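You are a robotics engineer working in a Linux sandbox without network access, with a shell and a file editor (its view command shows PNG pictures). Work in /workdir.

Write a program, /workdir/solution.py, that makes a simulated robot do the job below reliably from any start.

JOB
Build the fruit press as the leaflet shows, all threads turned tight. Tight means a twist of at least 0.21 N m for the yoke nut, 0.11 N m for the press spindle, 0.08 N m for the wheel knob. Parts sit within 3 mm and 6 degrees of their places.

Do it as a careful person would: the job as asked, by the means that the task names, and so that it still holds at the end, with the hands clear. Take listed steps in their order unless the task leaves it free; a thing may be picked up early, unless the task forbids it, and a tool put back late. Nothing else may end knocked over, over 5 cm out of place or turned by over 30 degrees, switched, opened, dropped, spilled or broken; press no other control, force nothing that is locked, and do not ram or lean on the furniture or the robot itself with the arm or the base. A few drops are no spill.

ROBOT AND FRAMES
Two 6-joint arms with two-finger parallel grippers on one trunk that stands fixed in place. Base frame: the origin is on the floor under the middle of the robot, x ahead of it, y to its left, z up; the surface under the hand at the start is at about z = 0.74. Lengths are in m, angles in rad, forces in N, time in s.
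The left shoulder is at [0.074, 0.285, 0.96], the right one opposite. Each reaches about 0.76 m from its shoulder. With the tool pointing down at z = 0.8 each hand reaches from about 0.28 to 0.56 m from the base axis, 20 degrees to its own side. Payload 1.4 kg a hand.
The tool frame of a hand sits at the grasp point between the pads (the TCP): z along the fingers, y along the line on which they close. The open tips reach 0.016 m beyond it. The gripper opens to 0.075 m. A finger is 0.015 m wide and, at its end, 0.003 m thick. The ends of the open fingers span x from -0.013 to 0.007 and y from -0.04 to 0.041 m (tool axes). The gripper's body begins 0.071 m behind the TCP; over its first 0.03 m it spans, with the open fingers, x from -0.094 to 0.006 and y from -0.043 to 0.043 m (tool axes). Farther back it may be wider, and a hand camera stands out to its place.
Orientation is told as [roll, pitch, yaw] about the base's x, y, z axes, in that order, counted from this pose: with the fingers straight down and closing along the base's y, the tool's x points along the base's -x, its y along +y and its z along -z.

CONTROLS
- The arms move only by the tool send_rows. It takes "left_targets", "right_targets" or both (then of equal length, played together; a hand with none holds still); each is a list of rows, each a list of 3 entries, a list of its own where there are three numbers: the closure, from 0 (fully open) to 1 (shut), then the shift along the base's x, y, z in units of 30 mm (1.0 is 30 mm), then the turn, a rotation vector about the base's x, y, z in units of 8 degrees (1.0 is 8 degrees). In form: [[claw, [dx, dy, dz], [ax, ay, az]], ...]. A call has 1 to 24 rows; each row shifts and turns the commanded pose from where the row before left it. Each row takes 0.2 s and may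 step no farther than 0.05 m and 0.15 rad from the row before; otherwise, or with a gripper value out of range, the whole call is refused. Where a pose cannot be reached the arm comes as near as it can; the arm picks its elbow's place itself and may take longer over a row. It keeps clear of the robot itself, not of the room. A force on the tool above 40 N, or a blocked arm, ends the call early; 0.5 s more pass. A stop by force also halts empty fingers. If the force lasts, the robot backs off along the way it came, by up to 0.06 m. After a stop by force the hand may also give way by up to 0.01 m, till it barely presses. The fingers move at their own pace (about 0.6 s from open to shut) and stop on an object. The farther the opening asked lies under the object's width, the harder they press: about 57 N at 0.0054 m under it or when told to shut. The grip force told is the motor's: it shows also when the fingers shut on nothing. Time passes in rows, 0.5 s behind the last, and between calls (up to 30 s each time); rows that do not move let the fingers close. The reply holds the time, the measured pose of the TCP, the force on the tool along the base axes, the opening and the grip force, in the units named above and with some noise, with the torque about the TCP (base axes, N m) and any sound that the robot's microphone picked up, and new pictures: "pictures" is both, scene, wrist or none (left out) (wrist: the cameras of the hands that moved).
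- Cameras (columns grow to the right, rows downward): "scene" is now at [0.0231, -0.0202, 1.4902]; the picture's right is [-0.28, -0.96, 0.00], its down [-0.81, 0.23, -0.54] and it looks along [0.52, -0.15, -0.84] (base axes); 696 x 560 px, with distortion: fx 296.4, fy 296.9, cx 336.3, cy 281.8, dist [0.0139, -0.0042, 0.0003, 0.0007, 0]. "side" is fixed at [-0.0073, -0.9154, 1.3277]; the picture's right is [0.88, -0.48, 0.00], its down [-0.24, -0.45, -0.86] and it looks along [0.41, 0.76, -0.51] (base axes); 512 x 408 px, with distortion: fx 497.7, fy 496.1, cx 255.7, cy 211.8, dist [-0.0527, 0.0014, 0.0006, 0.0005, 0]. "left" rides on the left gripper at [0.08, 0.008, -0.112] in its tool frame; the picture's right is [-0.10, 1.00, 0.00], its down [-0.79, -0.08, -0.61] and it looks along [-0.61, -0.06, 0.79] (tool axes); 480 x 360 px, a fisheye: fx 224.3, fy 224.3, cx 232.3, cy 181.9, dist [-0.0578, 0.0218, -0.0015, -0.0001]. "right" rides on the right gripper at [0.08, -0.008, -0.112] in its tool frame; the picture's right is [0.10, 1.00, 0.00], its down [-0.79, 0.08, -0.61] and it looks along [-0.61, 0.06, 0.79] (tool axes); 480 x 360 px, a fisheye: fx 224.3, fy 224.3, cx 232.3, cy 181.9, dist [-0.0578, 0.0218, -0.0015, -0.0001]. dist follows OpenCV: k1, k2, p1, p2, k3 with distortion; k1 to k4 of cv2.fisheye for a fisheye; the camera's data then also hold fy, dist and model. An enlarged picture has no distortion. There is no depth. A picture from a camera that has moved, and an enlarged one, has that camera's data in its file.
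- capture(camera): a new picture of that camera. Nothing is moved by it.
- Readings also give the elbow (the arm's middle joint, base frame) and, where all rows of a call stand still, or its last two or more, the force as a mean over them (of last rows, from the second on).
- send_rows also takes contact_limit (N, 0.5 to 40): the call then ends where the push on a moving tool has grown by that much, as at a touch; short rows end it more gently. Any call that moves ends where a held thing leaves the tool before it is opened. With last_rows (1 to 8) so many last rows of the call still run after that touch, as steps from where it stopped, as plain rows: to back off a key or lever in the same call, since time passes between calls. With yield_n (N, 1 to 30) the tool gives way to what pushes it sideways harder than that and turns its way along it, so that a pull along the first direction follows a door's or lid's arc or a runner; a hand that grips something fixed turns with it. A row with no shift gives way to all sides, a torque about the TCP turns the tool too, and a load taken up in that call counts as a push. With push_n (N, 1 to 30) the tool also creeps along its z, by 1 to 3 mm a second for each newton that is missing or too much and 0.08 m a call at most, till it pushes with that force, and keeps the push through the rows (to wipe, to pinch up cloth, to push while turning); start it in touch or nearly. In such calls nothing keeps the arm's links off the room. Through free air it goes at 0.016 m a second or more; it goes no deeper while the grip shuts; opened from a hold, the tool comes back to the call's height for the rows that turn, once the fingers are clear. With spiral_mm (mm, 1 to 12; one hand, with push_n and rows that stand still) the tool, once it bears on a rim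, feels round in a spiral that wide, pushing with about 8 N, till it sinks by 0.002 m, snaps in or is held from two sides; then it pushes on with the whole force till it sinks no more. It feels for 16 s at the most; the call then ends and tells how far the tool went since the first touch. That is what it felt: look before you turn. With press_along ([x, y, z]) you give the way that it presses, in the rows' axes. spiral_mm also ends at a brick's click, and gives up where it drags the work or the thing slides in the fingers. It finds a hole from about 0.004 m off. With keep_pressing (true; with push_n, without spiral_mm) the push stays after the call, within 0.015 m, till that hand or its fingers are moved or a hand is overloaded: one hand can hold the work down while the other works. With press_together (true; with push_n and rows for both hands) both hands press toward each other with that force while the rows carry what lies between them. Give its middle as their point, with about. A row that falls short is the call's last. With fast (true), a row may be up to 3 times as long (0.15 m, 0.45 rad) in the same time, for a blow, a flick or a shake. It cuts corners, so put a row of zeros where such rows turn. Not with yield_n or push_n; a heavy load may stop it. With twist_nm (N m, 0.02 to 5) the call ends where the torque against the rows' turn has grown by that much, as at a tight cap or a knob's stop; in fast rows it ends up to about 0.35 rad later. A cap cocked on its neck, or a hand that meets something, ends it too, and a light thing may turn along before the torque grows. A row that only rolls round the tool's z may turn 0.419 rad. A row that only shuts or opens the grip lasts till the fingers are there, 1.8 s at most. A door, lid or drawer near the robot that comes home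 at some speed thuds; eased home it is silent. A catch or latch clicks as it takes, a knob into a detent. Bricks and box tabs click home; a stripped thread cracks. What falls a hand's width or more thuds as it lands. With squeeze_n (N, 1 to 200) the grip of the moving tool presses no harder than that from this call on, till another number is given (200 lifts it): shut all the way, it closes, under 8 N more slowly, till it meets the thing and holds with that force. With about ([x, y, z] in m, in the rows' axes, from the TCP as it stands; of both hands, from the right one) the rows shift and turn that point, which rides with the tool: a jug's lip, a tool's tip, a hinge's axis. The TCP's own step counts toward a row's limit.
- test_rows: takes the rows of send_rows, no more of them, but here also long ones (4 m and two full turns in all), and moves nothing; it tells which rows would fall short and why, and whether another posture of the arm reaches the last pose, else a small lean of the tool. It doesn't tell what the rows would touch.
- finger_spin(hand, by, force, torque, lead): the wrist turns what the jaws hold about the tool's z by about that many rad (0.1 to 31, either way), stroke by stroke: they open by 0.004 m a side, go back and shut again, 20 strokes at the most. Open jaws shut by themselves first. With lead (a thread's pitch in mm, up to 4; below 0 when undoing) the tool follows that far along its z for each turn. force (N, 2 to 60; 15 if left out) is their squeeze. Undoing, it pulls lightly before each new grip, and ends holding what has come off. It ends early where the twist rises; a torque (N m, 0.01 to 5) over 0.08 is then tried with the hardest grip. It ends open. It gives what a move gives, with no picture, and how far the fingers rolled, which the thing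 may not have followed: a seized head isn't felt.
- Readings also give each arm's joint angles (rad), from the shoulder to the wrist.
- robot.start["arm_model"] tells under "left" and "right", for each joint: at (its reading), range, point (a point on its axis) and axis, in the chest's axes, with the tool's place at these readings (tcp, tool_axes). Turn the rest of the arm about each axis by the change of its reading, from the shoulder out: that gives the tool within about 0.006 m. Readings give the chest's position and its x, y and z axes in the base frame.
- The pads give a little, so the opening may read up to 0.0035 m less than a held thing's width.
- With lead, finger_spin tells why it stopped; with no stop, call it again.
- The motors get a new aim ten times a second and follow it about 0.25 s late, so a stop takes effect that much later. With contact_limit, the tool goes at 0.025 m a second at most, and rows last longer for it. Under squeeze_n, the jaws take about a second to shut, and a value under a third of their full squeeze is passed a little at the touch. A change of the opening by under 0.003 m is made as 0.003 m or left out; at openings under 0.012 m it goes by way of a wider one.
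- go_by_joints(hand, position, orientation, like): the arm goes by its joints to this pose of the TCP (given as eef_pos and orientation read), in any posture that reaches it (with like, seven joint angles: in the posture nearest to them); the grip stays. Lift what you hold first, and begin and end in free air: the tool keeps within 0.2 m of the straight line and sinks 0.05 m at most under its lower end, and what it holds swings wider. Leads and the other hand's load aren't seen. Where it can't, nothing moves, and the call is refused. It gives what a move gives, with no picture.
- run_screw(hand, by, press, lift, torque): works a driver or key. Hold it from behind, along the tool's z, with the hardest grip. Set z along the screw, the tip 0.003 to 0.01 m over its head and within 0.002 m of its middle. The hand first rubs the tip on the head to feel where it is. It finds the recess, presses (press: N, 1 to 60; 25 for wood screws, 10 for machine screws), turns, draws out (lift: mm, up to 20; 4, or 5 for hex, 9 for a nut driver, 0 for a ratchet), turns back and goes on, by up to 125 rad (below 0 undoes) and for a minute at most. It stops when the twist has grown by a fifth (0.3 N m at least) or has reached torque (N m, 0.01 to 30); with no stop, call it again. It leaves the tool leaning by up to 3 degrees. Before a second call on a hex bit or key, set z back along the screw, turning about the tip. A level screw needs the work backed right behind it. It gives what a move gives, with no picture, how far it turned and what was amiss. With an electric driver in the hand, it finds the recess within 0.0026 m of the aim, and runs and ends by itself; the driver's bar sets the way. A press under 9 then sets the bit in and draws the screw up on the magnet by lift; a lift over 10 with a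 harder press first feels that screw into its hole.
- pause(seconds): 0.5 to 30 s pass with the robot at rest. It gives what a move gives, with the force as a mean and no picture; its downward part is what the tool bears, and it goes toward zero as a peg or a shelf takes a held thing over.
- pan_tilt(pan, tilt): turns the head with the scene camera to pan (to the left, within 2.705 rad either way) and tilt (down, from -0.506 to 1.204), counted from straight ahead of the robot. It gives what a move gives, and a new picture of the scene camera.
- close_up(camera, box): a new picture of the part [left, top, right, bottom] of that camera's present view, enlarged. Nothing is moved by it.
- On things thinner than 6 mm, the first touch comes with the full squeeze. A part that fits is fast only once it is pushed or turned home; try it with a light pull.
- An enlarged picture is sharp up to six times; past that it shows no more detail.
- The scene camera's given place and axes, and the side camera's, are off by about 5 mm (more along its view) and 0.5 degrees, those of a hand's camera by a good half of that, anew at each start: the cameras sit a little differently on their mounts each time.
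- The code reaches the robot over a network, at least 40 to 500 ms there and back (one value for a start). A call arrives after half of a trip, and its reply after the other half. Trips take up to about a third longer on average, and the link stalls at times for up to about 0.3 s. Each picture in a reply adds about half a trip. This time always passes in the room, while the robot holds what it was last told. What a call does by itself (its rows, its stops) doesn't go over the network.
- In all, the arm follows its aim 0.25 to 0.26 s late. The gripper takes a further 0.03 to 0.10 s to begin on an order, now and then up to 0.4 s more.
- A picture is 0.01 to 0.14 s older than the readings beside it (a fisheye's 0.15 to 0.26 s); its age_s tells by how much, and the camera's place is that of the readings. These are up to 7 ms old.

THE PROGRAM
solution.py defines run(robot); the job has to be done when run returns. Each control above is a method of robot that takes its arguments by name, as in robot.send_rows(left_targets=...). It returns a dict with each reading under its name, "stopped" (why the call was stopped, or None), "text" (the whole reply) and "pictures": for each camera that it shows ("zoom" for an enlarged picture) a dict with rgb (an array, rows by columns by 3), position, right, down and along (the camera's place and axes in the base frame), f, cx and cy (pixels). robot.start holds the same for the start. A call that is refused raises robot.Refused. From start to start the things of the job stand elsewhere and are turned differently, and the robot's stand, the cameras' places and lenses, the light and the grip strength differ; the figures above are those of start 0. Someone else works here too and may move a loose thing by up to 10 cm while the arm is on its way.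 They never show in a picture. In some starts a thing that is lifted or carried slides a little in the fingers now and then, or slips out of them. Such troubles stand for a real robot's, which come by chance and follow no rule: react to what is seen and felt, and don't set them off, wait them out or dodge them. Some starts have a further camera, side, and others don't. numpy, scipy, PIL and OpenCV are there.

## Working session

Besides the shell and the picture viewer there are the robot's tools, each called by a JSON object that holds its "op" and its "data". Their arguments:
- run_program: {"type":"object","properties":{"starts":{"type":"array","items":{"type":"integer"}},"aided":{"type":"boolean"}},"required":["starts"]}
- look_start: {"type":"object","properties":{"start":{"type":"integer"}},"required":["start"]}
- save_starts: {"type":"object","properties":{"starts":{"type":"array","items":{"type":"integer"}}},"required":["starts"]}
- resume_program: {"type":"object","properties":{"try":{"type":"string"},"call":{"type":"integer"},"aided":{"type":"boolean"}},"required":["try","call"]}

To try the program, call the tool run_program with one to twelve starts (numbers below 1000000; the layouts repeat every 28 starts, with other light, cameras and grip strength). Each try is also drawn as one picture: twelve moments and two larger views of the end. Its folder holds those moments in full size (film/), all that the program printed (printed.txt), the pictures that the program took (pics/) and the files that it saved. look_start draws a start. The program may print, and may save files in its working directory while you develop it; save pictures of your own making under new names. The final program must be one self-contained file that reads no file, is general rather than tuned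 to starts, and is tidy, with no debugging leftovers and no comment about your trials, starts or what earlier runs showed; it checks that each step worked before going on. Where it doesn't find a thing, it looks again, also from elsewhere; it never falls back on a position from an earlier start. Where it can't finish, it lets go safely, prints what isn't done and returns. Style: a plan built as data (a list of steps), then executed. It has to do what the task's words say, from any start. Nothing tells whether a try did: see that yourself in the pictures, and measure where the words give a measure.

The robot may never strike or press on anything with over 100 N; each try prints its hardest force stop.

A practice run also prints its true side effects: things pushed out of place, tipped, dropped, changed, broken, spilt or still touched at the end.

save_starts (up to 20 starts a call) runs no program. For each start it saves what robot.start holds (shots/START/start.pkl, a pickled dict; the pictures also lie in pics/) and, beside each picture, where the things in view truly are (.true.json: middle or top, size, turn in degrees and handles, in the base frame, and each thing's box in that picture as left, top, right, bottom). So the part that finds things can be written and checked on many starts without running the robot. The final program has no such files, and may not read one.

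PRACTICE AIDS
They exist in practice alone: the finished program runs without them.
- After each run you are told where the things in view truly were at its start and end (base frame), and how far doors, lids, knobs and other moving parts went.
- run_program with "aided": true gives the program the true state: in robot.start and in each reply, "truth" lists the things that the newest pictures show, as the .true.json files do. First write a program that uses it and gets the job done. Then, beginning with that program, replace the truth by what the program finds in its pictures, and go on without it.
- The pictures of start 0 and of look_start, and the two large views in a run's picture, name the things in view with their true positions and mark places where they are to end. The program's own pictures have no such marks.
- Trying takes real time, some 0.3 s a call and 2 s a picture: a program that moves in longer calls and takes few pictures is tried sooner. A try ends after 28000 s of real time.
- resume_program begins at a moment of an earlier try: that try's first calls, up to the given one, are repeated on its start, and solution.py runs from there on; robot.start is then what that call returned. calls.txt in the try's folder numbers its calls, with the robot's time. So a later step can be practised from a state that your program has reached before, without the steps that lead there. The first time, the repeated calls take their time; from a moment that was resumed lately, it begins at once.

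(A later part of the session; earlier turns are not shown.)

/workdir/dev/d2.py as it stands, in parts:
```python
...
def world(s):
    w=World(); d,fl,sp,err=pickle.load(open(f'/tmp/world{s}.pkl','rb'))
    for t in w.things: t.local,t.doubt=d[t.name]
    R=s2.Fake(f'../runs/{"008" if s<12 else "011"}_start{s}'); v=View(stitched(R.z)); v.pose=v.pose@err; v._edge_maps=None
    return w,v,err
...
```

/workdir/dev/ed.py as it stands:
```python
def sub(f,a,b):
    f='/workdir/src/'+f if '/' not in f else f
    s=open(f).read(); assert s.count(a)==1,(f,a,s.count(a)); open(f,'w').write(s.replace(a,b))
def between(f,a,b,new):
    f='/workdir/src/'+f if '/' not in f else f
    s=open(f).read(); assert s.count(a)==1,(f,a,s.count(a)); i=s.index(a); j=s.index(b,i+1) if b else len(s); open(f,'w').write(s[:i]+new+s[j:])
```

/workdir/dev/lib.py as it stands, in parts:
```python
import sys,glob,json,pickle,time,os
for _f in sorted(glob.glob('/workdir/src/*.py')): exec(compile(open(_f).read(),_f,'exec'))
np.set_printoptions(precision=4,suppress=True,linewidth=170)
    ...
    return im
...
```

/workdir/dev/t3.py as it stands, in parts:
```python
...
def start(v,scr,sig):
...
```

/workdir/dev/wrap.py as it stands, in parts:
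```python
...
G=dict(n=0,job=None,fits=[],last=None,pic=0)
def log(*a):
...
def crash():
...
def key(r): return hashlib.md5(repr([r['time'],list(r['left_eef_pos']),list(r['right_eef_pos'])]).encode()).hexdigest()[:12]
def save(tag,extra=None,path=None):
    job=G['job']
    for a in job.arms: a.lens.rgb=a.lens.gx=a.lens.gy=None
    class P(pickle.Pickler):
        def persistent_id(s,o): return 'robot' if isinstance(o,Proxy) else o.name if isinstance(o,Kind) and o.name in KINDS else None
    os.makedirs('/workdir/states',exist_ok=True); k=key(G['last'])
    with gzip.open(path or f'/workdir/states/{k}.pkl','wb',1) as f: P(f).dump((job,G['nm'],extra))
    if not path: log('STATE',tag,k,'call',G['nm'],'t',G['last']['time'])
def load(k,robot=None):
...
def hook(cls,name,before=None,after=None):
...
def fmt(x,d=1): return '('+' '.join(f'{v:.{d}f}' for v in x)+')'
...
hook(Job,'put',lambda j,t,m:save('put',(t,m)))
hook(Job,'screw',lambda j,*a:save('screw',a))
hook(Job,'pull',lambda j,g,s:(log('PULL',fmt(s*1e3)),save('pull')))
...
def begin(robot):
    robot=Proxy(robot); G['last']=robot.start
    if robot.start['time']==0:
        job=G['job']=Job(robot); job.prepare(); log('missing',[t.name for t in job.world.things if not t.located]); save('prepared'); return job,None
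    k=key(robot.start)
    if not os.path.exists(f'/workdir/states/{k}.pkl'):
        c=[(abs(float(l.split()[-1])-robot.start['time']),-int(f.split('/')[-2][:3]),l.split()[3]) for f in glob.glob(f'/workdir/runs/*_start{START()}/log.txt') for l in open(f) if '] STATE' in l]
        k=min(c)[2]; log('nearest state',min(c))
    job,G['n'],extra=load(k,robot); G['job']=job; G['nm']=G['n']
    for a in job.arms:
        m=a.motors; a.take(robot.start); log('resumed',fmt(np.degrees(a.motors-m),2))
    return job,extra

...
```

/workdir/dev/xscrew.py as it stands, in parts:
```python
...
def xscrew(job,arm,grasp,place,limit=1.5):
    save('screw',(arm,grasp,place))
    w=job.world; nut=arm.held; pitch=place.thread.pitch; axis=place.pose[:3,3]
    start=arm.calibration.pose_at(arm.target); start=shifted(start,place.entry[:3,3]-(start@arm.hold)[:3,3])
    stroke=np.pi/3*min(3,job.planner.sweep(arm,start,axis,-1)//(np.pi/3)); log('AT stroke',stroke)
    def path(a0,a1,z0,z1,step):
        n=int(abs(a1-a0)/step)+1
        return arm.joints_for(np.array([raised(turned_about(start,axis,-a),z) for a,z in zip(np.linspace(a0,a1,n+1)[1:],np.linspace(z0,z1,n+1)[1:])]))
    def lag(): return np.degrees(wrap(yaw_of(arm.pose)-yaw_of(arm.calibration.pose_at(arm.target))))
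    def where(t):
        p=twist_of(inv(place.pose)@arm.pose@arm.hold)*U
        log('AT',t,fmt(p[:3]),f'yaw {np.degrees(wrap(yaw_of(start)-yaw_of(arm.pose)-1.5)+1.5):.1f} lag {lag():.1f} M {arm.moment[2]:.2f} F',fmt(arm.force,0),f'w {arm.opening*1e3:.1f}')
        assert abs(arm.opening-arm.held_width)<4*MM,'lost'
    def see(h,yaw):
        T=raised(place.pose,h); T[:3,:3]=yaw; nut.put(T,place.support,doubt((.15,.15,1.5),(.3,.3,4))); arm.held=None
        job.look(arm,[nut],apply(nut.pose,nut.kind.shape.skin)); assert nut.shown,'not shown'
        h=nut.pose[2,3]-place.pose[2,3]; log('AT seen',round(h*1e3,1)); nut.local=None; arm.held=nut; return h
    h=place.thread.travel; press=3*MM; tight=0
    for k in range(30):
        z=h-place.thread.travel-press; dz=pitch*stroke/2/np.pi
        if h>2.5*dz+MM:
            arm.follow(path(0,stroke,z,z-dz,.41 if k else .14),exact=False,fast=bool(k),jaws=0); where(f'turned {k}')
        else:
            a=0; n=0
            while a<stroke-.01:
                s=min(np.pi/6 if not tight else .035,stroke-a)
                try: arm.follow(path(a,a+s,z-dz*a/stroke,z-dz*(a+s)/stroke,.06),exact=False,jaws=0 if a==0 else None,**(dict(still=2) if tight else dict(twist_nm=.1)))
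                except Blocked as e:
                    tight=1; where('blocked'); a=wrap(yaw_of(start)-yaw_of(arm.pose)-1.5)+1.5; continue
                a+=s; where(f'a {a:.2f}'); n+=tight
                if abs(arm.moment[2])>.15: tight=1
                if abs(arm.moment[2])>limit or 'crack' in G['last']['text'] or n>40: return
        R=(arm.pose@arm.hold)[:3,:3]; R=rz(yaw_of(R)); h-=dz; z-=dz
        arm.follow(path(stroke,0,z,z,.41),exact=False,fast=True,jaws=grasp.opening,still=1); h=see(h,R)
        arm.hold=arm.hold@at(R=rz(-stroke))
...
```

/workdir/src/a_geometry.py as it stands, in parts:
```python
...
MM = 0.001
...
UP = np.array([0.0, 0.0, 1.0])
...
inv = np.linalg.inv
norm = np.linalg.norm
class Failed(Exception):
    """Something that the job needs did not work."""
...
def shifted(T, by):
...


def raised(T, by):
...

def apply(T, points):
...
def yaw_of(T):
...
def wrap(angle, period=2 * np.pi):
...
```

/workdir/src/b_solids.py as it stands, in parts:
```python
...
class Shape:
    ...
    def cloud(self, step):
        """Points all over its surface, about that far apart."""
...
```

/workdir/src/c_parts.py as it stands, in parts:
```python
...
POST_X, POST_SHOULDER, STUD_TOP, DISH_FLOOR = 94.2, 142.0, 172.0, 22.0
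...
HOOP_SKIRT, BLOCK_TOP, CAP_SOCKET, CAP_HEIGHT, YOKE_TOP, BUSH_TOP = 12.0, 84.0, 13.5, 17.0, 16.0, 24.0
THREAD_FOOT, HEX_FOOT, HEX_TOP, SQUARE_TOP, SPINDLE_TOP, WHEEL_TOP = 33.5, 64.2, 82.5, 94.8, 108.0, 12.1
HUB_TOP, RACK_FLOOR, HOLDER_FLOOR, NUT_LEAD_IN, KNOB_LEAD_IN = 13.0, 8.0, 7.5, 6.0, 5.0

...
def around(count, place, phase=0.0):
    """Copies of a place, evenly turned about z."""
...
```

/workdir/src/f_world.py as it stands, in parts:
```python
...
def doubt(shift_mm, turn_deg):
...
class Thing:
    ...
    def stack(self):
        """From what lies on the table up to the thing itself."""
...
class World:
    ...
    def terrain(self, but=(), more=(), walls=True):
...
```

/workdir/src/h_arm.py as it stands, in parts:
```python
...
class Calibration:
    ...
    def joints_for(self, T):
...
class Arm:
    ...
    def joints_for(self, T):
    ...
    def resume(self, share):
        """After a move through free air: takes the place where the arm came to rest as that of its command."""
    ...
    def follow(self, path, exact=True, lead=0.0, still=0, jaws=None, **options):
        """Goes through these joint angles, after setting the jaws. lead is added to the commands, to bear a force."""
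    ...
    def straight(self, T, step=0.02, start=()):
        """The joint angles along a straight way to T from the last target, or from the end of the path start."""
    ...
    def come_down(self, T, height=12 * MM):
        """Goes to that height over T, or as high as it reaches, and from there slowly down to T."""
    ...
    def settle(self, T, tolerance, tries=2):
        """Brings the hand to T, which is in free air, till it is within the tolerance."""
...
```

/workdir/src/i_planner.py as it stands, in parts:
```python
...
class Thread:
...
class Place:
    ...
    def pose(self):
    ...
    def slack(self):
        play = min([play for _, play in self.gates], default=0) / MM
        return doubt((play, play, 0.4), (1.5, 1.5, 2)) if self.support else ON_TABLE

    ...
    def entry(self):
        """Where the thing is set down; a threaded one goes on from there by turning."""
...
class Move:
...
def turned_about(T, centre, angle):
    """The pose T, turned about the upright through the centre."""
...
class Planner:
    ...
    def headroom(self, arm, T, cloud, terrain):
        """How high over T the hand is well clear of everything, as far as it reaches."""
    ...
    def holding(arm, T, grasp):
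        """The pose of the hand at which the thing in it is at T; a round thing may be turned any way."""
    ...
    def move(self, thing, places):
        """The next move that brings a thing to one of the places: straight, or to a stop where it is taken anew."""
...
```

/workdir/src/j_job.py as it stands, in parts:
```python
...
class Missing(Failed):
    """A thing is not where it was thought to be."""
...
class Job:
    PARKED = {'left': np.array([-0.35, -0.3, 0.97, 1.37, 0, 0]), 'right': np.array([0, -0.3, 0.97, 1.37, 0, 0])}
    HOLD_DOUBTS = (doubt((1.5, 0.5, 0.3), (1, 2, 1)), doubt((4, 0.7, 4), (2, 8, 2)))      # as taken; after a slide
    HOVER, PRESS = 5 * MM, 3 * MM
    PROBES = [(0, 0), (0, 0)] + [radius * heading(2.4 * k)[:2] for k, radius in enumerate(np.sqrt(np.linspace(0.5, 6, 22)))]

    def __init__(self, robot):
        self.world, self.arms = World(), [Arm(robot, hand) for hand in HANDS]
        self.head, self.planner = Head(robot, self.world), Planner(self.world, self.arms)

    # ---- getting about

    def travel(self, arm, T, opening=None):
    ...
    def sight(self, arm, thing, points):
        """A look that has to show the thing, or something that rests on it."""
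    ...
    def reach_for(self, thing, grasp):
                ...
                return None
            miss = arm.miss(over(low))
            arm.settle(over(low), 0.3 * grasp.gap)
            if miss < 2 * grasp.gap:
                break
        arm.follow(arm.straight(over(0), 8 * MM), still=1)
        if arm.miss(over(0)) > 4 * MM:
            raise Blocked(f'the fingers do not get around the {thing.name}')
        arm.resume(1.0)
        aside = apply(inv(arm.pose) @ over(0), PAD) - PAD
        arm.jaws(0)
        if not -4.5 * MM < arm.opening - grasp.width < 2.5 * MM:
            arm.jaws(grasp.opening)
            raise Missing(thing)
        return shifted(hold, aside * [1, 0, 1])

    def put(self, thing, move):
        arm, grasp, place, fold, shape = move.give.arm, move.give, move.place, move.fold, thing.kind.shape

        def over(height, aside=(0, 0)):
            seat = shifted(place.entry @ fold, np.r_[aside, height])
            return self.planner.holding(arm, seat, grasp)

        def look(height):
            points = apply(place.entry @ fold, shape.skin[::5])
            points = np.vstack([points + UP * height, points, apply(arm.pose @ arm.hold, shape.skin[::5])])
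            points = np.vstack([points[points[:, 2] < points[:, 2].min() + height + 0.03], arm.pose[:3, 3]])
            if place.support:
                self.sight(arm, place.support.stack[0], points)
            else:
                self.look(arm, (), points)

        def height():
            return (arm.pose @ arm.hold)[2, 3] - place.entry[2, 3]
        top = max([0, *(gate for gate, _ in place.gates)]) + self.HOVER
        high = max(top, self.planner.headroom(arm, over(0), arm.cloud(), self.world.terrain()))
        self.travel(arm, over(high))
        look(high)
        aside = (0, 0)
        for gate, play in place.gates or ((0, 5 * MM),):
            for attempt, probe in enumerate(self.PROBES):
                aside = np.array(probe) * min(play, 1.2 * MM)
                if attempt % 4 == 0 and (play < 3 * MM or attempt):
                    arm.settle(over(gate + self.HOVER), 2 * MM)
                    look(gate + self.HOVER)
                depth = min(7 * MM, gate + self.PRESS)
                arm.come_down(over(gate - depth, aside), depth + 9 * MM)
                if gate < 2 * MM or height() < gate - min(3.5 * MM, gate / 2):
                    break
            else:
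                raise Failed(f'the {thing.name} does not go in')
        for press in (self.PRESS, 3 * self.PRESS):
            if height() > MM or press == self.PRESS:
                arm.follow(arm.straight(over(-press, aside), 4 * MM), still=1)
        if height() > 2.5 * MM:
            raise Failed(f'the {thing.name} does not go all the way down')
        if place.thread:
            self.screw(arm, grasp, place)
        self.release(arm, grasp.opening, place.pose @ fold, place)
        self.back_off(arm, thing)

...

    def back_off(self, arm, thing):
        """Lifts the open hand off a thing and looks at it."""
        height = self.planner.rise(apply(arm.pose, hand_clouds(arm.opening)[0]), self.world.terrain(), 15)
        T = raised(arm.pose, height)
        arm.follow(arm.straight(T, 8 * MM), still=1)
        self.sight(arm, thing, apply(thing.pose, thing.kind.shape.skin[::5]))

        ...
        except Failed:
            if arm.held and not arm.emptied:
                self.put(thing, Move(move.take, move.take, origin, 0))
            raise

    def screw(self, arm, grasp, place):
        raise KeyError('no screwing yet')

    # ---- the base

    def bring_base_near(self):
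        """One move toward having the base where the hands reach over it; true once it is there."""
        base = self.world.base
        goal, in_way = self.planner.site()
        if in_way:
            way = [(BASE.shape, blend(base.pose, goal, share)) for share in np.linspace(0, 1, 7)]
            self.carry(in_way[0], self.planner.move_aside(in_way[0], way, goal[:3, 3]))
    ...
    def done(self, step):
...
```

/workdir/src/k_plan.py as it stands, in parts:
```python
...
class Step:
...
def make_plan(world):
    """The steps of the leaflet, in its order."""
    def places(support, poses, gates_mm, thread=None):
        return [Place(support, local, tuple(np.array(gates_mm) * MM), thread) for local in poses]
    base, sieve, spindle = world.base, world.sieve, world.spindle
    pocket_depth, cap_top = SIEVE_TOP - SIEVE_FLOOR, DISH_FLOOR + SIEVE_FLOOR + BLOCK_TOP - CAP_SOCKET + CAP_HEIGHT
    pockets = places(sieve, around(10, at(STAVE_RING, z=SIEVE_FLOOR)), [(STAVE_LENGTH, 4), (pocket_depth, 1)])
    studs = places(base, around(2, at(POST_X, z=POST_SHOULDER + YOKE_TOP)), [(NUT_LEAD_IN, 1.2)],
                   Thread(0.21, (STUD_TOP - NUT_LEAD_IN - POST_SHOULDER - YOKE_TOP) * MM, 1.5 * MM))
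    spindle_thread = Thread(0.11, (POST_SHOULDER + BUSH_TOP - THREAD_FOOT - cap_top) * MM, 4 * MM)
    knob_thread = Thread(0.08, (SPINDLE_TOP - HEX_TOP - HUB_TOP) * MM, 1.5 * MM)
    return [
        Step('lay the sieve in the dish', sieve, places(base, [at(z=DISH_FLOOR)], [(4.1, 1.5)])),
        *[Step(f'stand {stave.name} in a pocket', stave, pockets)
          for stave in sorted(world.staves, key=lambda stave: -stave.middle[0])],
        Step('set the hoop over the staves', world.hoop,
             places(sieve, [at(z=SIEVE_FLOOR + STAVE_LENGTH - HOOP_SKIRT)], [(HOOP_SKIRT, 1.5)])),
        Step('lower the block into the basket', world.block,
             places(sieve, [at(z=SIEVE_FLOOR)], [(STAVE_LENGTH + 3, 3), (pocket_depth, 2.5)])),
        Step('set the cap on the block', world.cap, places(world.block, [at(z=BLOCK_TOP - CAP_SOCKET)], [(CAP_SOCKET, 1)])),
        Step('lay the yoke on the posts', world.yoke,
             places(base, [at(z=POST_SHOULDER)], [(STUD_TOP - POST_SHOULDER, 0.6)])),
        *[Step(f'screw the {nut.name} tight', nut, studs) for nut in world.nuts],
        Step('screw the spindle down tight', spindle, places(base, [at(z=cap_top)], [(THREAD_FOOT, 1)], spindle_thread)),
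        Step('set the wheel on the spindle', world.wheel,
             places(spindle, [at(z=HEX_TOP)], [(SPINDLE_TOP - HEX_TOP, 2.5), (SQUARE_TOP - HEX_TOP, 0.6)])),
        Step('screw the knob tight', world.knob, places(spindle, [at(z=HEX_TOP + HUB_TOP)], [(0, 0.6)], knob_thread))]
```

View /workdir/start0/pics/000_side.png

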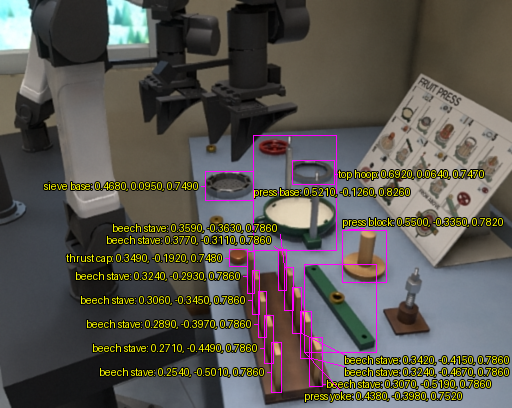

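```bash
cd /workdir; grep -n "AT\|TEXT" runs/024_start3/log.txt | tail -42 | cut -c1-170; sed -n 1,120p src/a_geometry.py | sed -n 1,25p; grep -n "radius\|centre" src/b_solids.py
```

```text
137:[327] AT a 0.26 (0.1 1.0 3.1) yaw 13.0 lag 1.7 M 0.03 F (2 3 10) w 26.6
139:[328] AT a 0.29 (0.1 1.2 3.3) yaw 14.1 lag 2.6 M 0.17 F (1 0 4) w 26.6
141:[329] AT a 0.33 (0.1 1.1 3.3) yaw 16.0 lag 2.8 M 0.23 F (-3 0 3) w 26.6
143:[330] AT a 0.36 (0.0 1.1 3.2) yaw 17.9 lag 2.8 M 0.22 F (-3 -2 1) w 26.6
145:[331] AT a 0.40 (0.1 1.1 3.2) yaw 20.0 lag 2.8 M 0.26 F (-4 -2 3) w 26.6
147:[332] AT a 0.43 (0.2 1.2 3.1) yaw 21.5 lag 3.3 M 0.36 F (-4 -2 4) w 26.6
149:[333] AT a 0.47 (0.3 1.1 3.1) yaw 23.1 lag 3.7 M 0.29 F (-2 -1 4) w 26.6
151:[334] AT a 0.50 (0.2 1.0 3.2) yaw 24.9 lag 3.9 M 0.38 F (-1 -1 4) w 26.6
153:[335] AT a 0.54 (0.3 0.8 3.1) yaw 26.4 lag 4.3 M 0.41 F (-1 -1 4) w 26.6
155:[336] AT a 0.57 (0.4 0.9 3.3) yaw 27.9 lag 4.8 M 0.44 F (-1 -2 3) w 26.6
157:[337] AT a 0.61 (0.4 0.9 3.2) yaw 29.8 lag 5.0 M 0.48 F (-1 -2 3) w 26.6
159:[338] AT a 0.64 (0.3 0.8 3.2) yaw 31.3 lag 5.5 M 0.57 F (-1 -1 4) w 26.6
161:[339] AT a 0.68 (0.5 0.8 3.2) yaw 33.1 lag 5.7 M 0.59 F (-3 -2 4) w 26.8
163:[340] AT a 0.71 (0.5 0.7 3.2) yaw 34.9 lag 5.9 M 0.66 F (-1 -1 2) w 26.8
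165:[341] AT a 0.75 (0.6 0.7 3.2) yaw 36.6 lag 6.2 M 0.72 F (-2 -2 3) w 26.8
167:[342] AT a 0.78 (0.7 0.7 3.2) yaw 38.3 lag 6.5 M 0.73 F (-2 -2 3) w 26.8
169:[343] AT a 0.82 (0.8 0.5 3.1) yaw 40.0 lag 6.8 M 0.79 F (-3 -2 3) w 26.8
171:[344] AT a 0.85 (0.4 -0.1 2.9) yaw 41.6 lag 7.2 M 0.79 F (-1 -0 6) w 27.1
173:[345] AT a 0.89 (0.5 -0.2 2.9) yaw 43.4 lag 7.5 M 0.86 F (-1 -0 4) w 27.1
175:[346] AT a 0.92 (0.8 -0.3 3.0) yaw 45.2 lag 7.6 M 0.90 F (-2 -1 4) w 27.1
177:[347] AT a 0.96 (1.0 -0.3 3.0) yaw 47.0 lag 7.9 M 0.89 F (-2 -2 4) w 27.3
179:[348] AT a 0.99 (1.2 -0.4 2.9) yaw 49.5 lag 7.4 M 0.82 F (-1 -2 5) w 27.5
181:[349] AT a 1.03 (1.7 -0.5 2.9) yaw 51.9 lag 6.9 M 0.75 F (-2 -1 4) w 27.7
183:[350] AT a 1.06 (1.9 -0.5 2.9) yaw 53.8 lag 7.0 M 0.74 F (-1 -0 4) w 27.9
185:[351] AT a 1.10 (2.2 -0.8 2.9) yaw 56.2 lag 6.7 M 0.74 F (-1 -0 4) w 28.2
187:[352] AT a 1.13 (2.7 -1.2 2.9) yaw 58.8 lag 6.1 M 0.75 F (-2 -1 4) w 28.4
189:[353] AT a 1.17 (3.1 -1.4 2.9) yaw 60.9 lag 6.0 M 0.66 F (-3 -1 3) w 28.4
191:[354] AT a 1.20 (3.7 -1.8 3.0) yaw 63.2 lag 5.6 M 0.60 F (-2 0 4) w 28.6
193:[355] AT a 1.24 (4.1 -2.4 3.0) yaw 65.7 lag 5.2 M 0.58 F (-2 -1 4) w 28.6
195:[356] AT a 1.27 (4.4 -2.7 3.1) yaw 68.0 lag 4.9 M 0.52 F (-4 -1 3) w 28.6
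197:[357] AT a 1.31 (5.4 -4.3 3.2) yaw 73.5 lag 1.4 M -0.06 F (-2 0 3) w 27.9
199:[358] AT a 1.34 (5.7 -5.0 3.0) yaw 75.6 lag 1.3 M 0.04 F (-5 -0 2) w 27.5
201:[359] AT a 1.38 (5.9 -5.4 3.1) yaw 77.2 lag 1.7 M 0.06 F (-4 0 4) w 27.5
203:[360] AT a 1.41 (5.9 -5.7 2.8) yaw 78.7 lag 2.2 M 0.07 F (-3 -1 4) w 27.3
205:[361] AT a 1.45 (6.2 -6.4 3.1) yaw 80.4 lag 2.5 M 0.15 F (-4 0 4) w 27.1
207:[362] AT a 1.48 (6.4 -7.0 3.0) yaw 82.5 lag 2.4 M 0.17 F (-3 -1 4) w 26.8
209:[363] AT a 1.52 (6.7 -7.3 3.1) yaw 84.2 lag 2.8 M 0.25 F (-3 -1 4) w 26.6
211:[364] AT a 1.55 (6.8 -7.7 3.1) yaw 85.7 lag 3.2 M 0.31 F (-3 -0 4) w 26.6
213:[365] AT a 1.59 (7.0 -8.0 3.1) yaw 87.2 lag 3.7 M 0.39 F (-4 -2 3) w 26.6
215:[366] AT a 1.62 (7.2 -8.4 3.2) yaw 88.7 lag 4.2 M 0.39 F (-4 0 4) w 26.6
217:[367] AT a 1.66 (7.5 -8.7 3.2) yaw 90.6 lag 4.3 M 0.44 F (-3 -2 5) w 26.4
218:[368] TEXT None right hand out of reach, approached as far as the arm can: row 1 (row 1: the arm can't take that pose from this posture; short by 0.0 m and 0.07 rad)
"""Builds the fruit press of the leaflet with a two-armed robot.

Every part has a solid model whose edges are fitted to the pictures. The head camera finds the parts; the hand
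cameras measure where a hand truly is, how a part lies in it and where it has to go. The job is a list of steps
(see make_plan); each step is checked before the next one begins.

Hand frame: origin at the grasp point, x away from the hand's camera, y along the closing line, z up the fingers.
"""
import itertools
from dataclasses import dataclass, field

import cv2
import numpy as np
from scipy.spatial import ConvexHull
from scipy.spatial.transform import Rotation

MM = 0.001
DEG = np.pi / 180
UP = np.array([0.0, 0.0, 1.0])
TABLE_Z = 0.74
HANDS = ('left', 'right')

inv = np.linalg.inv
norm = np.linalg.norm

53:    barrel: tuple = None     # ends and radius of a round side, whose outline depends on the view
56:        self.centre = (self.skin.min(0) + self.skin.max(0)) / 2
57:        self.radius = norm(self.skin - self.centre, axis=1).max()
59:    def mark(self, radius, places):
61:        rim = outline_points(radius * MM, 0)
105:    """An upright prism of a polygon or a circle (its radius).
149:        self.centre = (self.skin.min(0) + self.skin.max(0)) / 2
150:        self.radius = norm(self.skin - self.centre, axis=1).max()
163:        for low, high, radius in (solid.barrel for solid in self.solids if solid.barrel):
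166:            cosine = radius / max(norm(toward), 1e-9)
170:                    out = radius * (cosine * toward + side * np.sqrt(1 - cosine ** 2) * np.cross(axis, toward))
180:            toward = thing.centre - eye
181:            return among[toward @ toward - (rays[among] @ toward) ** 2 < thing.radius ** 2]
```

```bash
cd /workdir/dev; cat > /tmp/e.py <<'EOF'
from ed import *
between('j_job.py','    def put(self, thing, move):','    def back_off(self', '''    def put(self, thing, move):
        """Sets the thing in the hand down in its place, feeling it through each gate on the way, and lets go."""
        arm, grasp, place, shape = move.give.arm, move.give, move.place, thing.kind.shape
        gates, deepest = place.gates or ((0, 5 * MM),), max(7 * MM, 0.14 * norm(shape.skin[:, :2], axis=1).max())

        def over(height, aside=(0, 0)):
            return self.planner.holding(arm, shifted(place.entry @ move.fold, np.r_[aside, height]), grasp)

        def height():
            return (arm.pose @ arm.hold)[2, 3] - place.entry[2, 3]

        def look(height):
            points = apply(place.entry @ move.fold, shape.skin[::5])
            points = np.vstack([points + UP * height, points, apply(arm.pose @ arm.hold, shape.skin[::5])])
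            points = np.vstack([points[points[:, 2] < points[:, 2].min() + height + 0.03], arm.pose[:3, 3]])
            if place.support:
                self.sight(arm, place.support.stack[0], points)
            else:
                self.look(arm, (), points)

        def enter(gate, play):
            depth = min(deepest, gate + self.PRESS)
            for attempt, probe in enumerate(self.PROBES):
                aside = np.array(probe) * min(play, 1.2 * MM)
                if attempt % 3 == 0 and (play < 3 * MM or attempt):
                    arm.settle(over(gate + self.HOVER), 2 * MM)
                    look(gate + self.HOVER)
                arm.come_down(over(gate - depth, aside), depth + 9 * MM)
                if gate < 2 * MM or height() < gate - min(depth - 3.5 * MM, gate / 2):
                    return aside
            raise Failed(f'the {thing.name} does not go in')

        top = gates[0][0] + self.HOVER
        high = max(top, self.planner.headroom(arm, over(0), arm.cloud(), self.world.terrain()))
        self.travel(arm, over(high))
        for _ in range(4):
            look(height())
            aside = [enter(gate, play) for gate, play in gates][-1]
            for press in (self.PRESS, 3 * self.PRESS):
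                if height() > MM or press == self.PRESS:
                    arm.follow(arm.straight(over(-press, aside), 4 * MM), still=1)
            if height() < 2.5 * MM:
                break
            arm.follow(arm.straight(over(top + self.HOVER, aside), 4 * MM), still=1)
        else:
            raise Failed(f'the {thing.name} does not go all the way down')
        T = turned_about(place.entry @ move.fold, place.entry[:3, 3], yaw_of(arm.pose @ arm.hold @ inv(place.entry @ move.fold))
                         ) if place.thread else place.pose @ move.fold
        thing.put(T, place.support, place.slack)
        hold, arm.held = arm.hold, None
        try:
            if place.thread:
                self.screw(thing, place, grasp, T @ inv(hold))
        finally:
            self.let_go(arm, grasp.opening)
        self.back_off(arm, thing)

    def screw(self, thing, place, grasp, start):
        """Turns a thing down its thread till it is tight. The hand holds it at start, and turns back between strokes."""
        arm, thread, axis, first = grasp.arm, place.thread, place.pose[:3, 3], thing.pose
        sweep, travel, flat = self.planner.sweep(arm, start, axis, -1), first[2, 3] - axis[2], np.pi / 3
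        angle = behind = 0.0        # how far the hand is turned, and how much farther the thing is

        def advance(turned):
            return -min(travel, max(0, turned - np.pi) / (2 * np.pi) * thread.pitch)

        def turn(to, step, height, **options):
            angles = np.linspace(angle, to, int(abs(to - angle) / step) + 2)[1:]
            arm.follow(arm.joints_for(np.array([raised(turned_about(start, axis, -a), height(a)) for a in angles])),
                       exact=False, **options)

        snug = False
        while behind < (travel / thread.pitch + 4) * 2 * np.pi:
            press, before = self.PRESS * (behind < 2 * np.pi), angle
            try:
                turn(min(sweep, angle + 0.5) if snug else sweep, 0.05 if snug else 0.14, lambda a: advance(a + behind) - press,
                     jaws=0, twist_nm=self.TORQUE_MARGIN * thread.torque)
                stopped = False
            except Blocked:
                stopped = True
            angle = wrap(yaw_of(start @ inv(arm.pose)) - np.pi / 2) + np.pi / 2
            thing.put(raised(turned_about(first, axis, -angle - behind), advance(angle + behind)), place.support, place.slack)
            if arm.opening < grasp.width - 5 * MM:
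                raise Missing(thing)
            if snug and stopped and angle - before < 0.3:
                thing.tight = True
                return
            snug, back = stopped, flat * ((angle + 0.15) // flat)
            if back > 0 and angle > sweep - 0.5:
                level = advance(angle + behind)
                turn(angle - back, 0.41, lambda a: level, jaws=grasp.opening, fast=True, still=1)
                angle, behind = angle - back, behind + back
        raise Failed(f'the {thing.name} does not get tight')

    def let_go(self, arm, opening):
        arm.resume(1.0)
        arm.jaws(opening)

''')
between('j_job.py',"    def screw(self, arm, grasp, place):\n        raise KeyError","    # ---- the base","")
sub('j_job.py',"    HOVER, PRESS = 5 * MM, 3 * MM\n","    HOVER, PRESS, TORQUE_MARGIN = 5 * MM, 3 * MM, 1.5\n")
sub('j_job.py',"""        arm.resume(1.0)
        arm.jaws(grasp.opening)
        self.back_off(arm, base)""","""        self.let_go(arm, grasp.opening)
        self.back_off(arm, base)""")
sub('i_planner.py',"""        return doubt((play, play, 0.4), (1.5, 1.5, 2)) if self.support else ON_TABLE""","""        if self.thread:
            return doubt((0.4, 0.4, 2), (0.7, 0.7, 2))
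        return doubt((play, play, 0.4), (1.5, 1.5, 2)) if self.support else ON_TABLE""")
sub('k_plan.py',"""    studs = places(base, around(2, at(POST_X, z=POST_SHOULDER + YOKE_TOP)), [(NUT_LEAD_IN, 1.2)],
                   Thread(0.21, (STUD_TOP - NUT_LEAD_IN - POST_SHOULDER - YOKE_TOP) * MM, 1.5 * MM))""","""    studs = places(base, around(2, at(POST_X, z=NUT_SEAT)), [(NUT_LEAD_IN, 1.2)],
                   Thread(0.21, (STUD_TOP - NUT_LEAD_IN - NUT_SEAT) * MM, 1.5 * MM))""")
sub('c_parts.py',"NUT_LEAD_IN, KNOB_LEAD_IN = 13.0, 8.0, 7.5, 6.0, 5.0","NUT_SEAT, NUT_LEAD_IN, KNOB_LEAD_IN = 13.0, 8.0, 7.5, 156.5, 6.0, 5.0")
sub('/workdir/dev/wrap.py',"hook(Job,'screw',lambda j,*a:save('screw',a))","hook(Job,'screw',lambda j,*a:save('screw',a),lambda j,r,t,*a:log('SCREWED',t.name,t.tight))")
EOF
python3 /tmp/e.py 2>&1 || PYTHONPATH=. python3 /tmp/e.py; grep -n "def yaw_of" -A3 ../src/a_geometry.py; grep -n "STATE" ../runs/018_start3/log.txt | tail -3; tail -5 ../runs/018_start3/calls.txt
```

```text
Traceback (most recent call last):
  File "/tmp/e.py", line 1, in <module>
    from ed import *
ModuleNotFoundError: No module named 'ed'
99:def yaw_of(T):
100-    return np.arctan2(T[1, 0] - T[0, 1], T[0, 0] + T[1, 1])
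101-
102-
276:[234] STATE carry 273954f8b9bd call 233 t 475.5
284:[242] STATE put 2fe08a5a6174 call 242 t 492.8
292:[250] STATE screw 8cd8158067e1 call 250 t 512.3
246 502.9 s close_up
247 506.9 s send_rows
248 507.3 s close_up
249 510.9 s send_rows
250 512.3 s send_rows
```

```bash
cd /workdir/dev; cat > /tmp/e.py <<'EOF'
from ed import *
sub('k_plan.py',"Thread(0.08, (SPINDLE_TOP - HEX_TOP - HUB_TOP) * MM, 1.5 * MM)","Thread(0.08, (SPINDLE_TOP - KNOB_LEAD_IN - HEX_TOP - HUB_TOP) * MM, 1.5 * MM)")
sub('k_plan.py',"[(0, 0.6)], knob_thread","[(KNOB_LEAD_IN, 1.2)], knob_thread")
EOF
PYTHONPATH=. python3 /tmp/e.py
cat > xscrew2.py <<'EOF'
from wrap import *
prod=Job.screw
def xs(job,thing,place,grasp,start):
    if thing.kind is NUT: return prod(job,thing,place,grasp,start)
    save('xscrew',(thing,place,grasp,start))
    arm=grasp.arm; axis=place.pose[:3,3]; first=thing.pose; h0=first[2,3]-axis[2]
    for d in range(3,22,3):
        arm.follow(arm.straight(raised(start,-d*MM),3*MM),still=1); h=arm.pose[2,3]-start[2,3]; log('AT probe',d,round(h*1e3,1))
        if -h<d*MM-6*MM: break
    h+=h0
    stroke=np.pi/3*min(3,job.planner.sweep(arm,start,axis,-1)//(np.pi/3)); log('AT stroke',stroke,'h',h)
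    def path(a0,a1,z0,z1,step):
        n=int(abs(a1-a0)/step)+1
        return arm.joints_for(np.array([raised(turned_about(start,axis,-a),z-h0) for a,z in zip(np.linspace(a0,a1,n+1)[1:],np.linspace(z0,z1,n+1)[1:])]))
    def ang(): return wrap(yaw_of(start@inv(arm.pose))-1.5)+1.5
    def where(t):
        log('AT',t,f'h {(arm.pose[2,3]-start[2,3]+h0)*1e3:.1f} yaw {np.degrees(ang()):.1f} M {arm.moment[2]:.2f} F',fmt(arm.force,0),f'w {arm.opening*1e3:.1f}')
        assert abs(arm.opening-grasp.width)<5*MM,'lost'
    behind=0; dz=(1.5 if thing.kind is SPINDLE else .6)*MM*stroke/np.pi
    for k in range(36):
        press=3*MM*(k<3)
        arm.jaws(0); where(f'grip {k}')
        try: arm.follow(path(0,stroke,h-press,h-dz-press,.14),exact=False,twist_nm=1.5*place.thread.torque); where(f'turned {k}')
        except Blocked:
            where('blocked'); a=ang(); a0=a; n=0
            while a<stroke+.1 and n<30:
                arm.follow(path(a,a+.035,h-dz*a/stroke,h-dz*a/stroke,.06),exact=False,still=2); a+=.035; n+=1; where(f'a {a:.2f}')
                if abs(arm.moment[2])>(.4 if thing.kind is SPINDLE else 1.2) or 'crack' in G['last']['text']:
                    thing.tight=True; break
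            if thing.tight:
                thing.put(raised(turned_about(first,axis,-ang()-behind),h-h0),place.support,doubt((.4,.4,2),(.7,.7,45 if thing.kind is SPINDLE else 2))); save('tight',(thing,place,grasp,start)); return
        behind+=stroke; h-=dz
        arm.follow(path(stroke,0,h,h,.41),exact=False,fast=True,jaws=grasp.opening,still=1)
        thing.put(raised(turned_about(first,axis,-behind),h-h0),place.support,doubt((.2,.2,1.5),(.4,.4,4)))
        job.look(arm,[thing],apply(thing.pose,thing.kind.shape.skin))
        if thing.shown: h=thing.pose[2,3]-axis[2]
        log('AT seen',k,thing.shown,round(h*1e3,1))
        assert h>-12*MM
    raise KeyError('never tight')
Job.screw=xs
EOF
cat > ../solution.py <<'EOF'
import sys
sys.path.insert(0,'/workdir/dev')
from xscrew2 import *
def run(robot):
    try:
        job,(arm,grasp,place)=begin(robot); w=job.world; nut=arm.held
        arm.hold=arm.first_hold=shifted(arm.hold,np.array([-1.3,0,0])*MM)
        place=min(make_plan(w)[15].places,key=lambda p:norm(p.pose-place.pose))
        job.put(nut,Move(grasp,grasp,place,0))
        log('NOTE done',job.done(make_plan(w)[15]))
        for step in make_plan(w)[16:]: log('STEP',step.text); job.do(step)
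    except Exception: crash()
EOF
cd /tmp; python3 -c "
import sys; sys.path.insert(0,'/workdir/dev')
from xscrew2 import *"
```

```text
(no output)
```

{"op": "resume_program", "data": {"try": "018_start3", "call": 250}}

```text
start 3: the program ran to its end; ended at 512 s after 0 calls; force stops 0; side effects: fp nut0 is still touched; picture: runs/025_start3/film.png
truly, at the start (base frame, m): press base middle [0.52, -0.077, 0.826], turned -108.0 degrees; sieve base middle [0.502, 0.156, 0.749], turned -109.0 degrees; beech stave middle [0.323, -0.235, 0.786], turned -17.0 degrees; beech stave middle [0.307, -0.288, 0.786], turned -17.0 degrees; beech stave middle [0.291, -0.341, 0.786], turned -17.0 degrees; beech stave middle [0.275, -0.393, 0.786], turned -17.0 degrees; beech stave middle [0.259, -0.446, 0.786], turned -17.0 degrees; beech stave middle [0.376, -0.252, 0.786], turned -17.0 degrees; beech stave middle [0.36, -0.304, 0.786], turned -17.0 degrees; beech stave middle [0.344, -0.357, 0.786], turned -17.0 degrees; beech stave middle [0.328, -0.41, 0.786], turned -17.0 degrees; beech stave middle [0.313, -0.462, 0.786], turned -17.0 degrees; top hoop middle [0.753, 0.199, 0.747], turned -138.0 degrees; press block middle [0.579, -0.389, 0.782], turned 125.0 degrees; thrust cap middle [0.341, -0.133, 0.748], turned -67.0 degrees; press yoke middle [0.425, -0.323, 0.752], turned -106.0 degrees
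truly, at the end (base frame, m): press base middle [0.366, -0.075, 0.826], turned -106.0 degrees; sieve base middle [0.378, -0.078, 0.771], turned -142.0 degrees; beech stave middle [0.323, -0.235, 0.786], turned -17.0 degrees; beech stave middle [0.307, -0.288, 0.786], turned -17.0 degrees; beech stave middle [0.291, -0.341, 0.786], turned -17.0 degrees; beech stave middle [0.275, -0.393, 0.786], turned -17.0 degrees; beech stave middle [0.259, -0.446, 0.786], turned -17.0 degrees; beech stave middle [0.376, -0.252, 0.786], turned -17.0 degrees; beech stave middle [0.36, -0.304, 0.786], turned -17.0 degrees; beech stave middle [0.344, -0.357, 0.786], turned -17.0 degrees; beech stave middle [0.328, -0.41, 0.786], turned -17.0 degrees; beech stave middle [0.313, -0.462, 0.786], turned -17.0 degrees; top hoop middle [0.753, 0.199, 0.747], turned -138.0 degrees; press block middle [0.379, -0.077, 0.807], turned 172.0 degrees; thrust cap middle [0.378, -0.077, 0.844], turned -111.0 degrees; press yoke middle [0.377, -0.078, 0.894], turned 74.0 degrees
[250] ValueError: not enough values to unpack (expected 3, got 2)
```

```bash
cd /workdir; cat runs/025_start3/log.txt | cut -c1-200; grep -n "save('screw'" dev/*.py
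```

```text
[250] resumed (0.00 0.00 0.00 0.00 0.00 0.00)
[250] resumed (0.00 0.00 0.00 0.00 0.00 0.00)
[250] Traceback (most recent call last):
  File "solution.py", line 6, in run
    job,(arm,grasp,place)=begin(robot); w=job.world; nut=arm.held
        ^^^^^^^^^^^^^^^^^
ValueError: not enough values to unpack (expected 3, got 2)

dev/wrap.py:72:hook(Job,'screw',lambda j,*a:save('screw',a),lambda j,r,t,*a:log('SCREWED',t.name,t.tight))
dev/xscrew.py:3:    save('screw',(arm,grasp,place))
```

```bash
cd /workdir/dev; cat > /tmp/e.py <<'EOF'
from ed import *
sub('/workdir/dev/wrap.py',"k=key(G['last'])\n","k=key(G['last'])\n    if not path and G.get('n0')==G['n']: return\n")
sub('/workdir/dev/wrap.py',"G['job']=job; G['nm']=G['n']\n","G['job']=job; G['n0']=G['nm']=G['n']\n")
EOF
PYTHONPATH=. python3 /tmp/e.py
cat > ../solution.py <<'EOF'
import sys
sys.path.insert(0,'/workdir/dev')
from xscrew2 import *
def run(robot):
    try:
        job,(nut,move)=begin(robot); w=job.world; grasp=move.give
        place=min(make_plan(w)[15].places,key=lambda p:norm(p.pose-move.place.pose))
        job.put(nut,Move(grasp,grasp,place,0))
        log('NOTE done',job.done(make_plan(w)[15]))
        for step in make_plan(w)[16:]: log('STEP',step.text); job.do(step)
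    except Exception: crash()
EOF
```

```text
(no output)
```

{"op": "resume_program", "data": {"try": "018_start3", "call": 250}}

```text
start 3: the program ran to its end; ended at 610 s after 34 calls; force stops 0; side effects: none; picture: runs/026_start3/film.png
truly, at the start (base frame, m): press base middle [0.52, -0.077, 0.826], turned -108.0 degrees; sieve base middle [0.502, 0.156, 0.749], turned -109.0 degrees; beech stave middle [0.323, -0.235, 0.786], turned -17.0 degrees; beech stave middle [0.307, -0.288, 0.786], turned -17.0 degrees; beech stave middle [0.291, -0.341, 0.786], turned -17.0 degrees; beech stave middle [0.275, -0.393, 0.786], turned -17.0 degrees; beech stave middle [0.259, -0.446, 0.786], turned -17.0 degrees; beech stave middle [0.376, -0.252, 0.786], turned -17.0 degrees; beech stave middle [0.36, -0.304, 0.786], turned -17.0 degrees; beech stave middle [0.344, -0.357, 0.786], turned -17.0 degrees; beech stave middle [0.328, -0.41, 0.786], turned -17.0 degrees; beech stave middle [0.313, -0.462, 0.786], turned -17.0 degrees; top hoop middle [0.753, 0.199, 0.747], turned -138.0 degrees; press block middle [0.579, -0.389, 0.782], turned 125.0 degrees; thrust cap middle [0.341, -0.133, 0.748], turned -67.0 degrees; press yoke middle [0.425, -0.323, 0.752], turned -106.0 degrees
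truly, at the end (base frame, m): press base middle [0.366, -0.075, 0.826], turned -106.0 degrees; sieve base middle [0.378, -0.078, 0.771], turned -142.0 degrees; beech stave middle [0.323, -0.235, 0.786], turned -17.0 degrees; beech stave middle [0.307, -0.288, 0.786], turned -17.0 degrees; beech stave middle [0.291, -0.341, 0.786], turned -17.0 degrees; beech stave middle [0.275, -0.393, 0.786], turned -17.0 degrees; beech stave middle [0.259, -0.446, 0.786], turned -17.0 degrees; beech stave middle [0.376, -0.252, 0.786], turned -17.0 degrees; beech stave middle [0.36, -0.304, 0.786], turned -17.0 degrees; beech stave middle [0.344, -0.357, 0.786], turned -17.0 degrees; beech stave middle [0.328, -0.41, 0.786], turned -17.0 degrees; beech stave middle [0.313, -0.462, 0.786], turned -17.0 degrees; top hoop middle [0.753, 0.199, 0.747], turned -138.0 degrees; press block middle [0.379, -0.077, 0.807], turned 172.0 degrees; thrust cap middle [0.379, -0.077, 0.844], turned -111.0 degrees; press yoke middle [0.377, -0.078, 0.894], turned 74.0 degrees
[284] lib.Missing: the first nut is not where it was
```

```bash
cd /workdir; python3 dev/sm.py runs/026_*; cut -c1-190 runs/026_start3/log.txt | head -60
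```

```text
== runs/026_start3
[250] resumed (0.00 0.00 0.00 0.00 0.00 0.00)
[250] resumed (0.00 0.00 0.00 0.00 0.00 0.00)
[251]  r rows2 z214 lag (-0.9 -0.1 2.9) (0.2 -0.5 0.2) F (-2 -0 -2) M (0.05 -0.03 -0.02) w28.4
[252]  r rows3 z211 lag (1.0 0.3 0.4) (0.3 -0.4 -0.1) F (0 0 1) M (0.03 0.04 -0.02) w28.4
[253]  LOOK r corr (0.2 0.2 0.3) (0.2 -0.1 -0.1) base:534/71/67(0.5 0.3 0.0) sieve:683/72/68 yoke:629/85/77 block:129/78/75 held 134/69/62 d(-0.1 -0.2 -0.2 -0.5 -0.1 0.0) 0.3s
[254]  r rows9 z201 lag (0.8 -0.1 -0.1) (-0.3 0.1 0.3) F (2 -1 -0) M (0.01 0.04 -0.02) w28.4
[255]  LOOK r corr (-0.1 -0.1 -0.6) (0.1 0.0 -0.1) base:529/71/66(0.2 -0.0 0.0) sieve:705/74/70 yoke:555/82/70 block:134/76/74 held 134/67/58 d(-0.0 0.0 0.0 0.7 -0.1 -0.0) 0.3s
[256]  r rows10 z189 lag (-0.2 0.7 -0.2) (0.2 0.2 -0.1) F (-0 1 2) M (-0.02 0.06 0.02) w28.4
[257]  r rows2 z189 lag (-0.2 0.8 1.7) (0.2 0.2 -0.1) F (2 0 4) M (0.04 0.08 0.00) w28.4
[257] STATE screw eb913cd0f445 call 257 t 523.7
[259]  r rows26 z188 lag (-0.3 0.7 0.6) (-0.3 0.8 0.5) F (-0 1 -1) M (0.18 -0.32 0.06) w26.6
[260]  r rows10 z194 lag (1.2 0.6 4.1) (0.4 -0.7 -0.1) F (1 1 0) M (-0.06 0.03 -0.02) w49.7
[262]  r rows25 z193 lag (-1.1 1.9 6.3) (0.5 0.2 0.0) F (2 2 3) M (-0.10 0.14 0.03) w26.6
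[263]  r rows10 z192 lag (0.2 1.3 3.1) (0.5 -0.6 -0.2) F (1 -0 1) M (-0.03 0.00 -0.01) w49.7
[265]  r rows25 z191 lag (-1.0 1.2 2.6) (-0.0 0.6 0.1) F (1 0 -0) M (0.07 0.03 0.05) w26.6
[266]  r rows10 z192 lag (0.1 1.0 3.7) (0.5 -0.6 -0.1) F (1 -0 0) M (-0.02 -0.03 0.00) w49.7
[268]  r rows25 z191 lag (-0.7 1.5 3.2) (-0.0 0.5 0.3) F (3 2 0) M (0.04 -0.07 0.04) w26.8
[269]  r rows10 z191 lag (0.6 1.4 3.7) (0.3 -0.6 -0.3) F (3 1 1) M (-0.01 0.02 -0.06) w49.7
[271]  r rows25 z191 lag (-0.6 0.7 3.6) (-0.1 0.4 -0.0) F (2 1 -0) M (-0.12 -0.08 0.07) w26.6
[272]  r rows10 z191 lag (-0.6 1.4 4.5) (0.5 -0.7 -0.3) F (1 0 -0) M (-0.04 0.00 -0.01) w49.7
[274]  r rows25 z190 lag (-0.5 0.9 4.3) (-0.1 0.3 0.3) F (1 2 1) M (0.06 -0.25 0.07) w26.6
[275]  r rows10 z192 lag (0.5 1.2 5.4) (0.4 -0.7 -0.3) F (2 1 1) M (-0.05 -0.03 -0.01) w49.7
[277]  r rows25 z190 lag (-1.1 1.5 4.5) (-0.1 0.3 0.3) F (1 0 1) M (0.05 -0.01 0.05) w26.6
[278]  r rows10 z190 lag (-0.7 2.4 4.7) (0.5 -0.7 -0.2) F (2 1 1) M (-0.04 0.02 -0.04) w49.7
[280]  r rows25 z189 lag (-0.3 -0.1 4.5) (-0.3 0.3 0.1) F (3 2 -0) M (0.01 -0.08 0.03) w26.6
[281]  r rows10 z191 lag (-0.1 1.7 5.9) (0.4 -0.7 -0.3) F (1 0 -0) M (-0.01 0.00 0.00) w49.7
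[282] TEXT stopped in row 5 (right hand): the held thing left the tool; the commanded pose is now the measured one stopped in row 5 (right hand): the held thing left the tool; the commanded 
[284]  r rows1 z191 lag (1.2 0.3 0.1) (-0.0 -0.3 0.1) F (-1 -0 -0) M (0.01 -0.06 0.01) w49.9
[284] Traceback (most recent call last):
  File "solution.py", line 8, in run
    job.put(nut,Move(grasp,grasp,place,0))
    ~~~~~~~^^^^^^^^^^^^^^^^^^^^^^^^^^^^^^^
  File "/workdir/dev/wrap.py", line 41, in g
    r=f(s,*a,**k)
  File "/workdir/src/j_job.py", line 191, in put
    self.screw(thing, place, grasp, T @ inv(hold))
    ~~~~~~~~~~^^^^^^^^^^^^^^^^^^^^^^^^^^^^^^^^^^^^
  File "/workdir/dev/xscrew2.py", line 4, in xs
    if thing.kind is NUT: return prod(job,thing,place,grasp,start)
                                 ~~~~^^^^^^^^^^^^^^^^^^^^^^^^^^^^^
  File "/workdir/dev/wrap.py", line 41, in g
    r=f(s,*a,**k)
  File "/workdir/src/j_job.py", line 222, in screw
    raise Missing(thing)
lib.Missing: the first nut is not where it was
Traceback (most recent call last):
  File "/workdir/dev/sm.py", line 14, in <module>
    elif t.startswith('STATE screw'): out[-1]+=f' screw@{t.split()[4]}'
                                      ~~~^^^^
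IndexError: list index out of range
```

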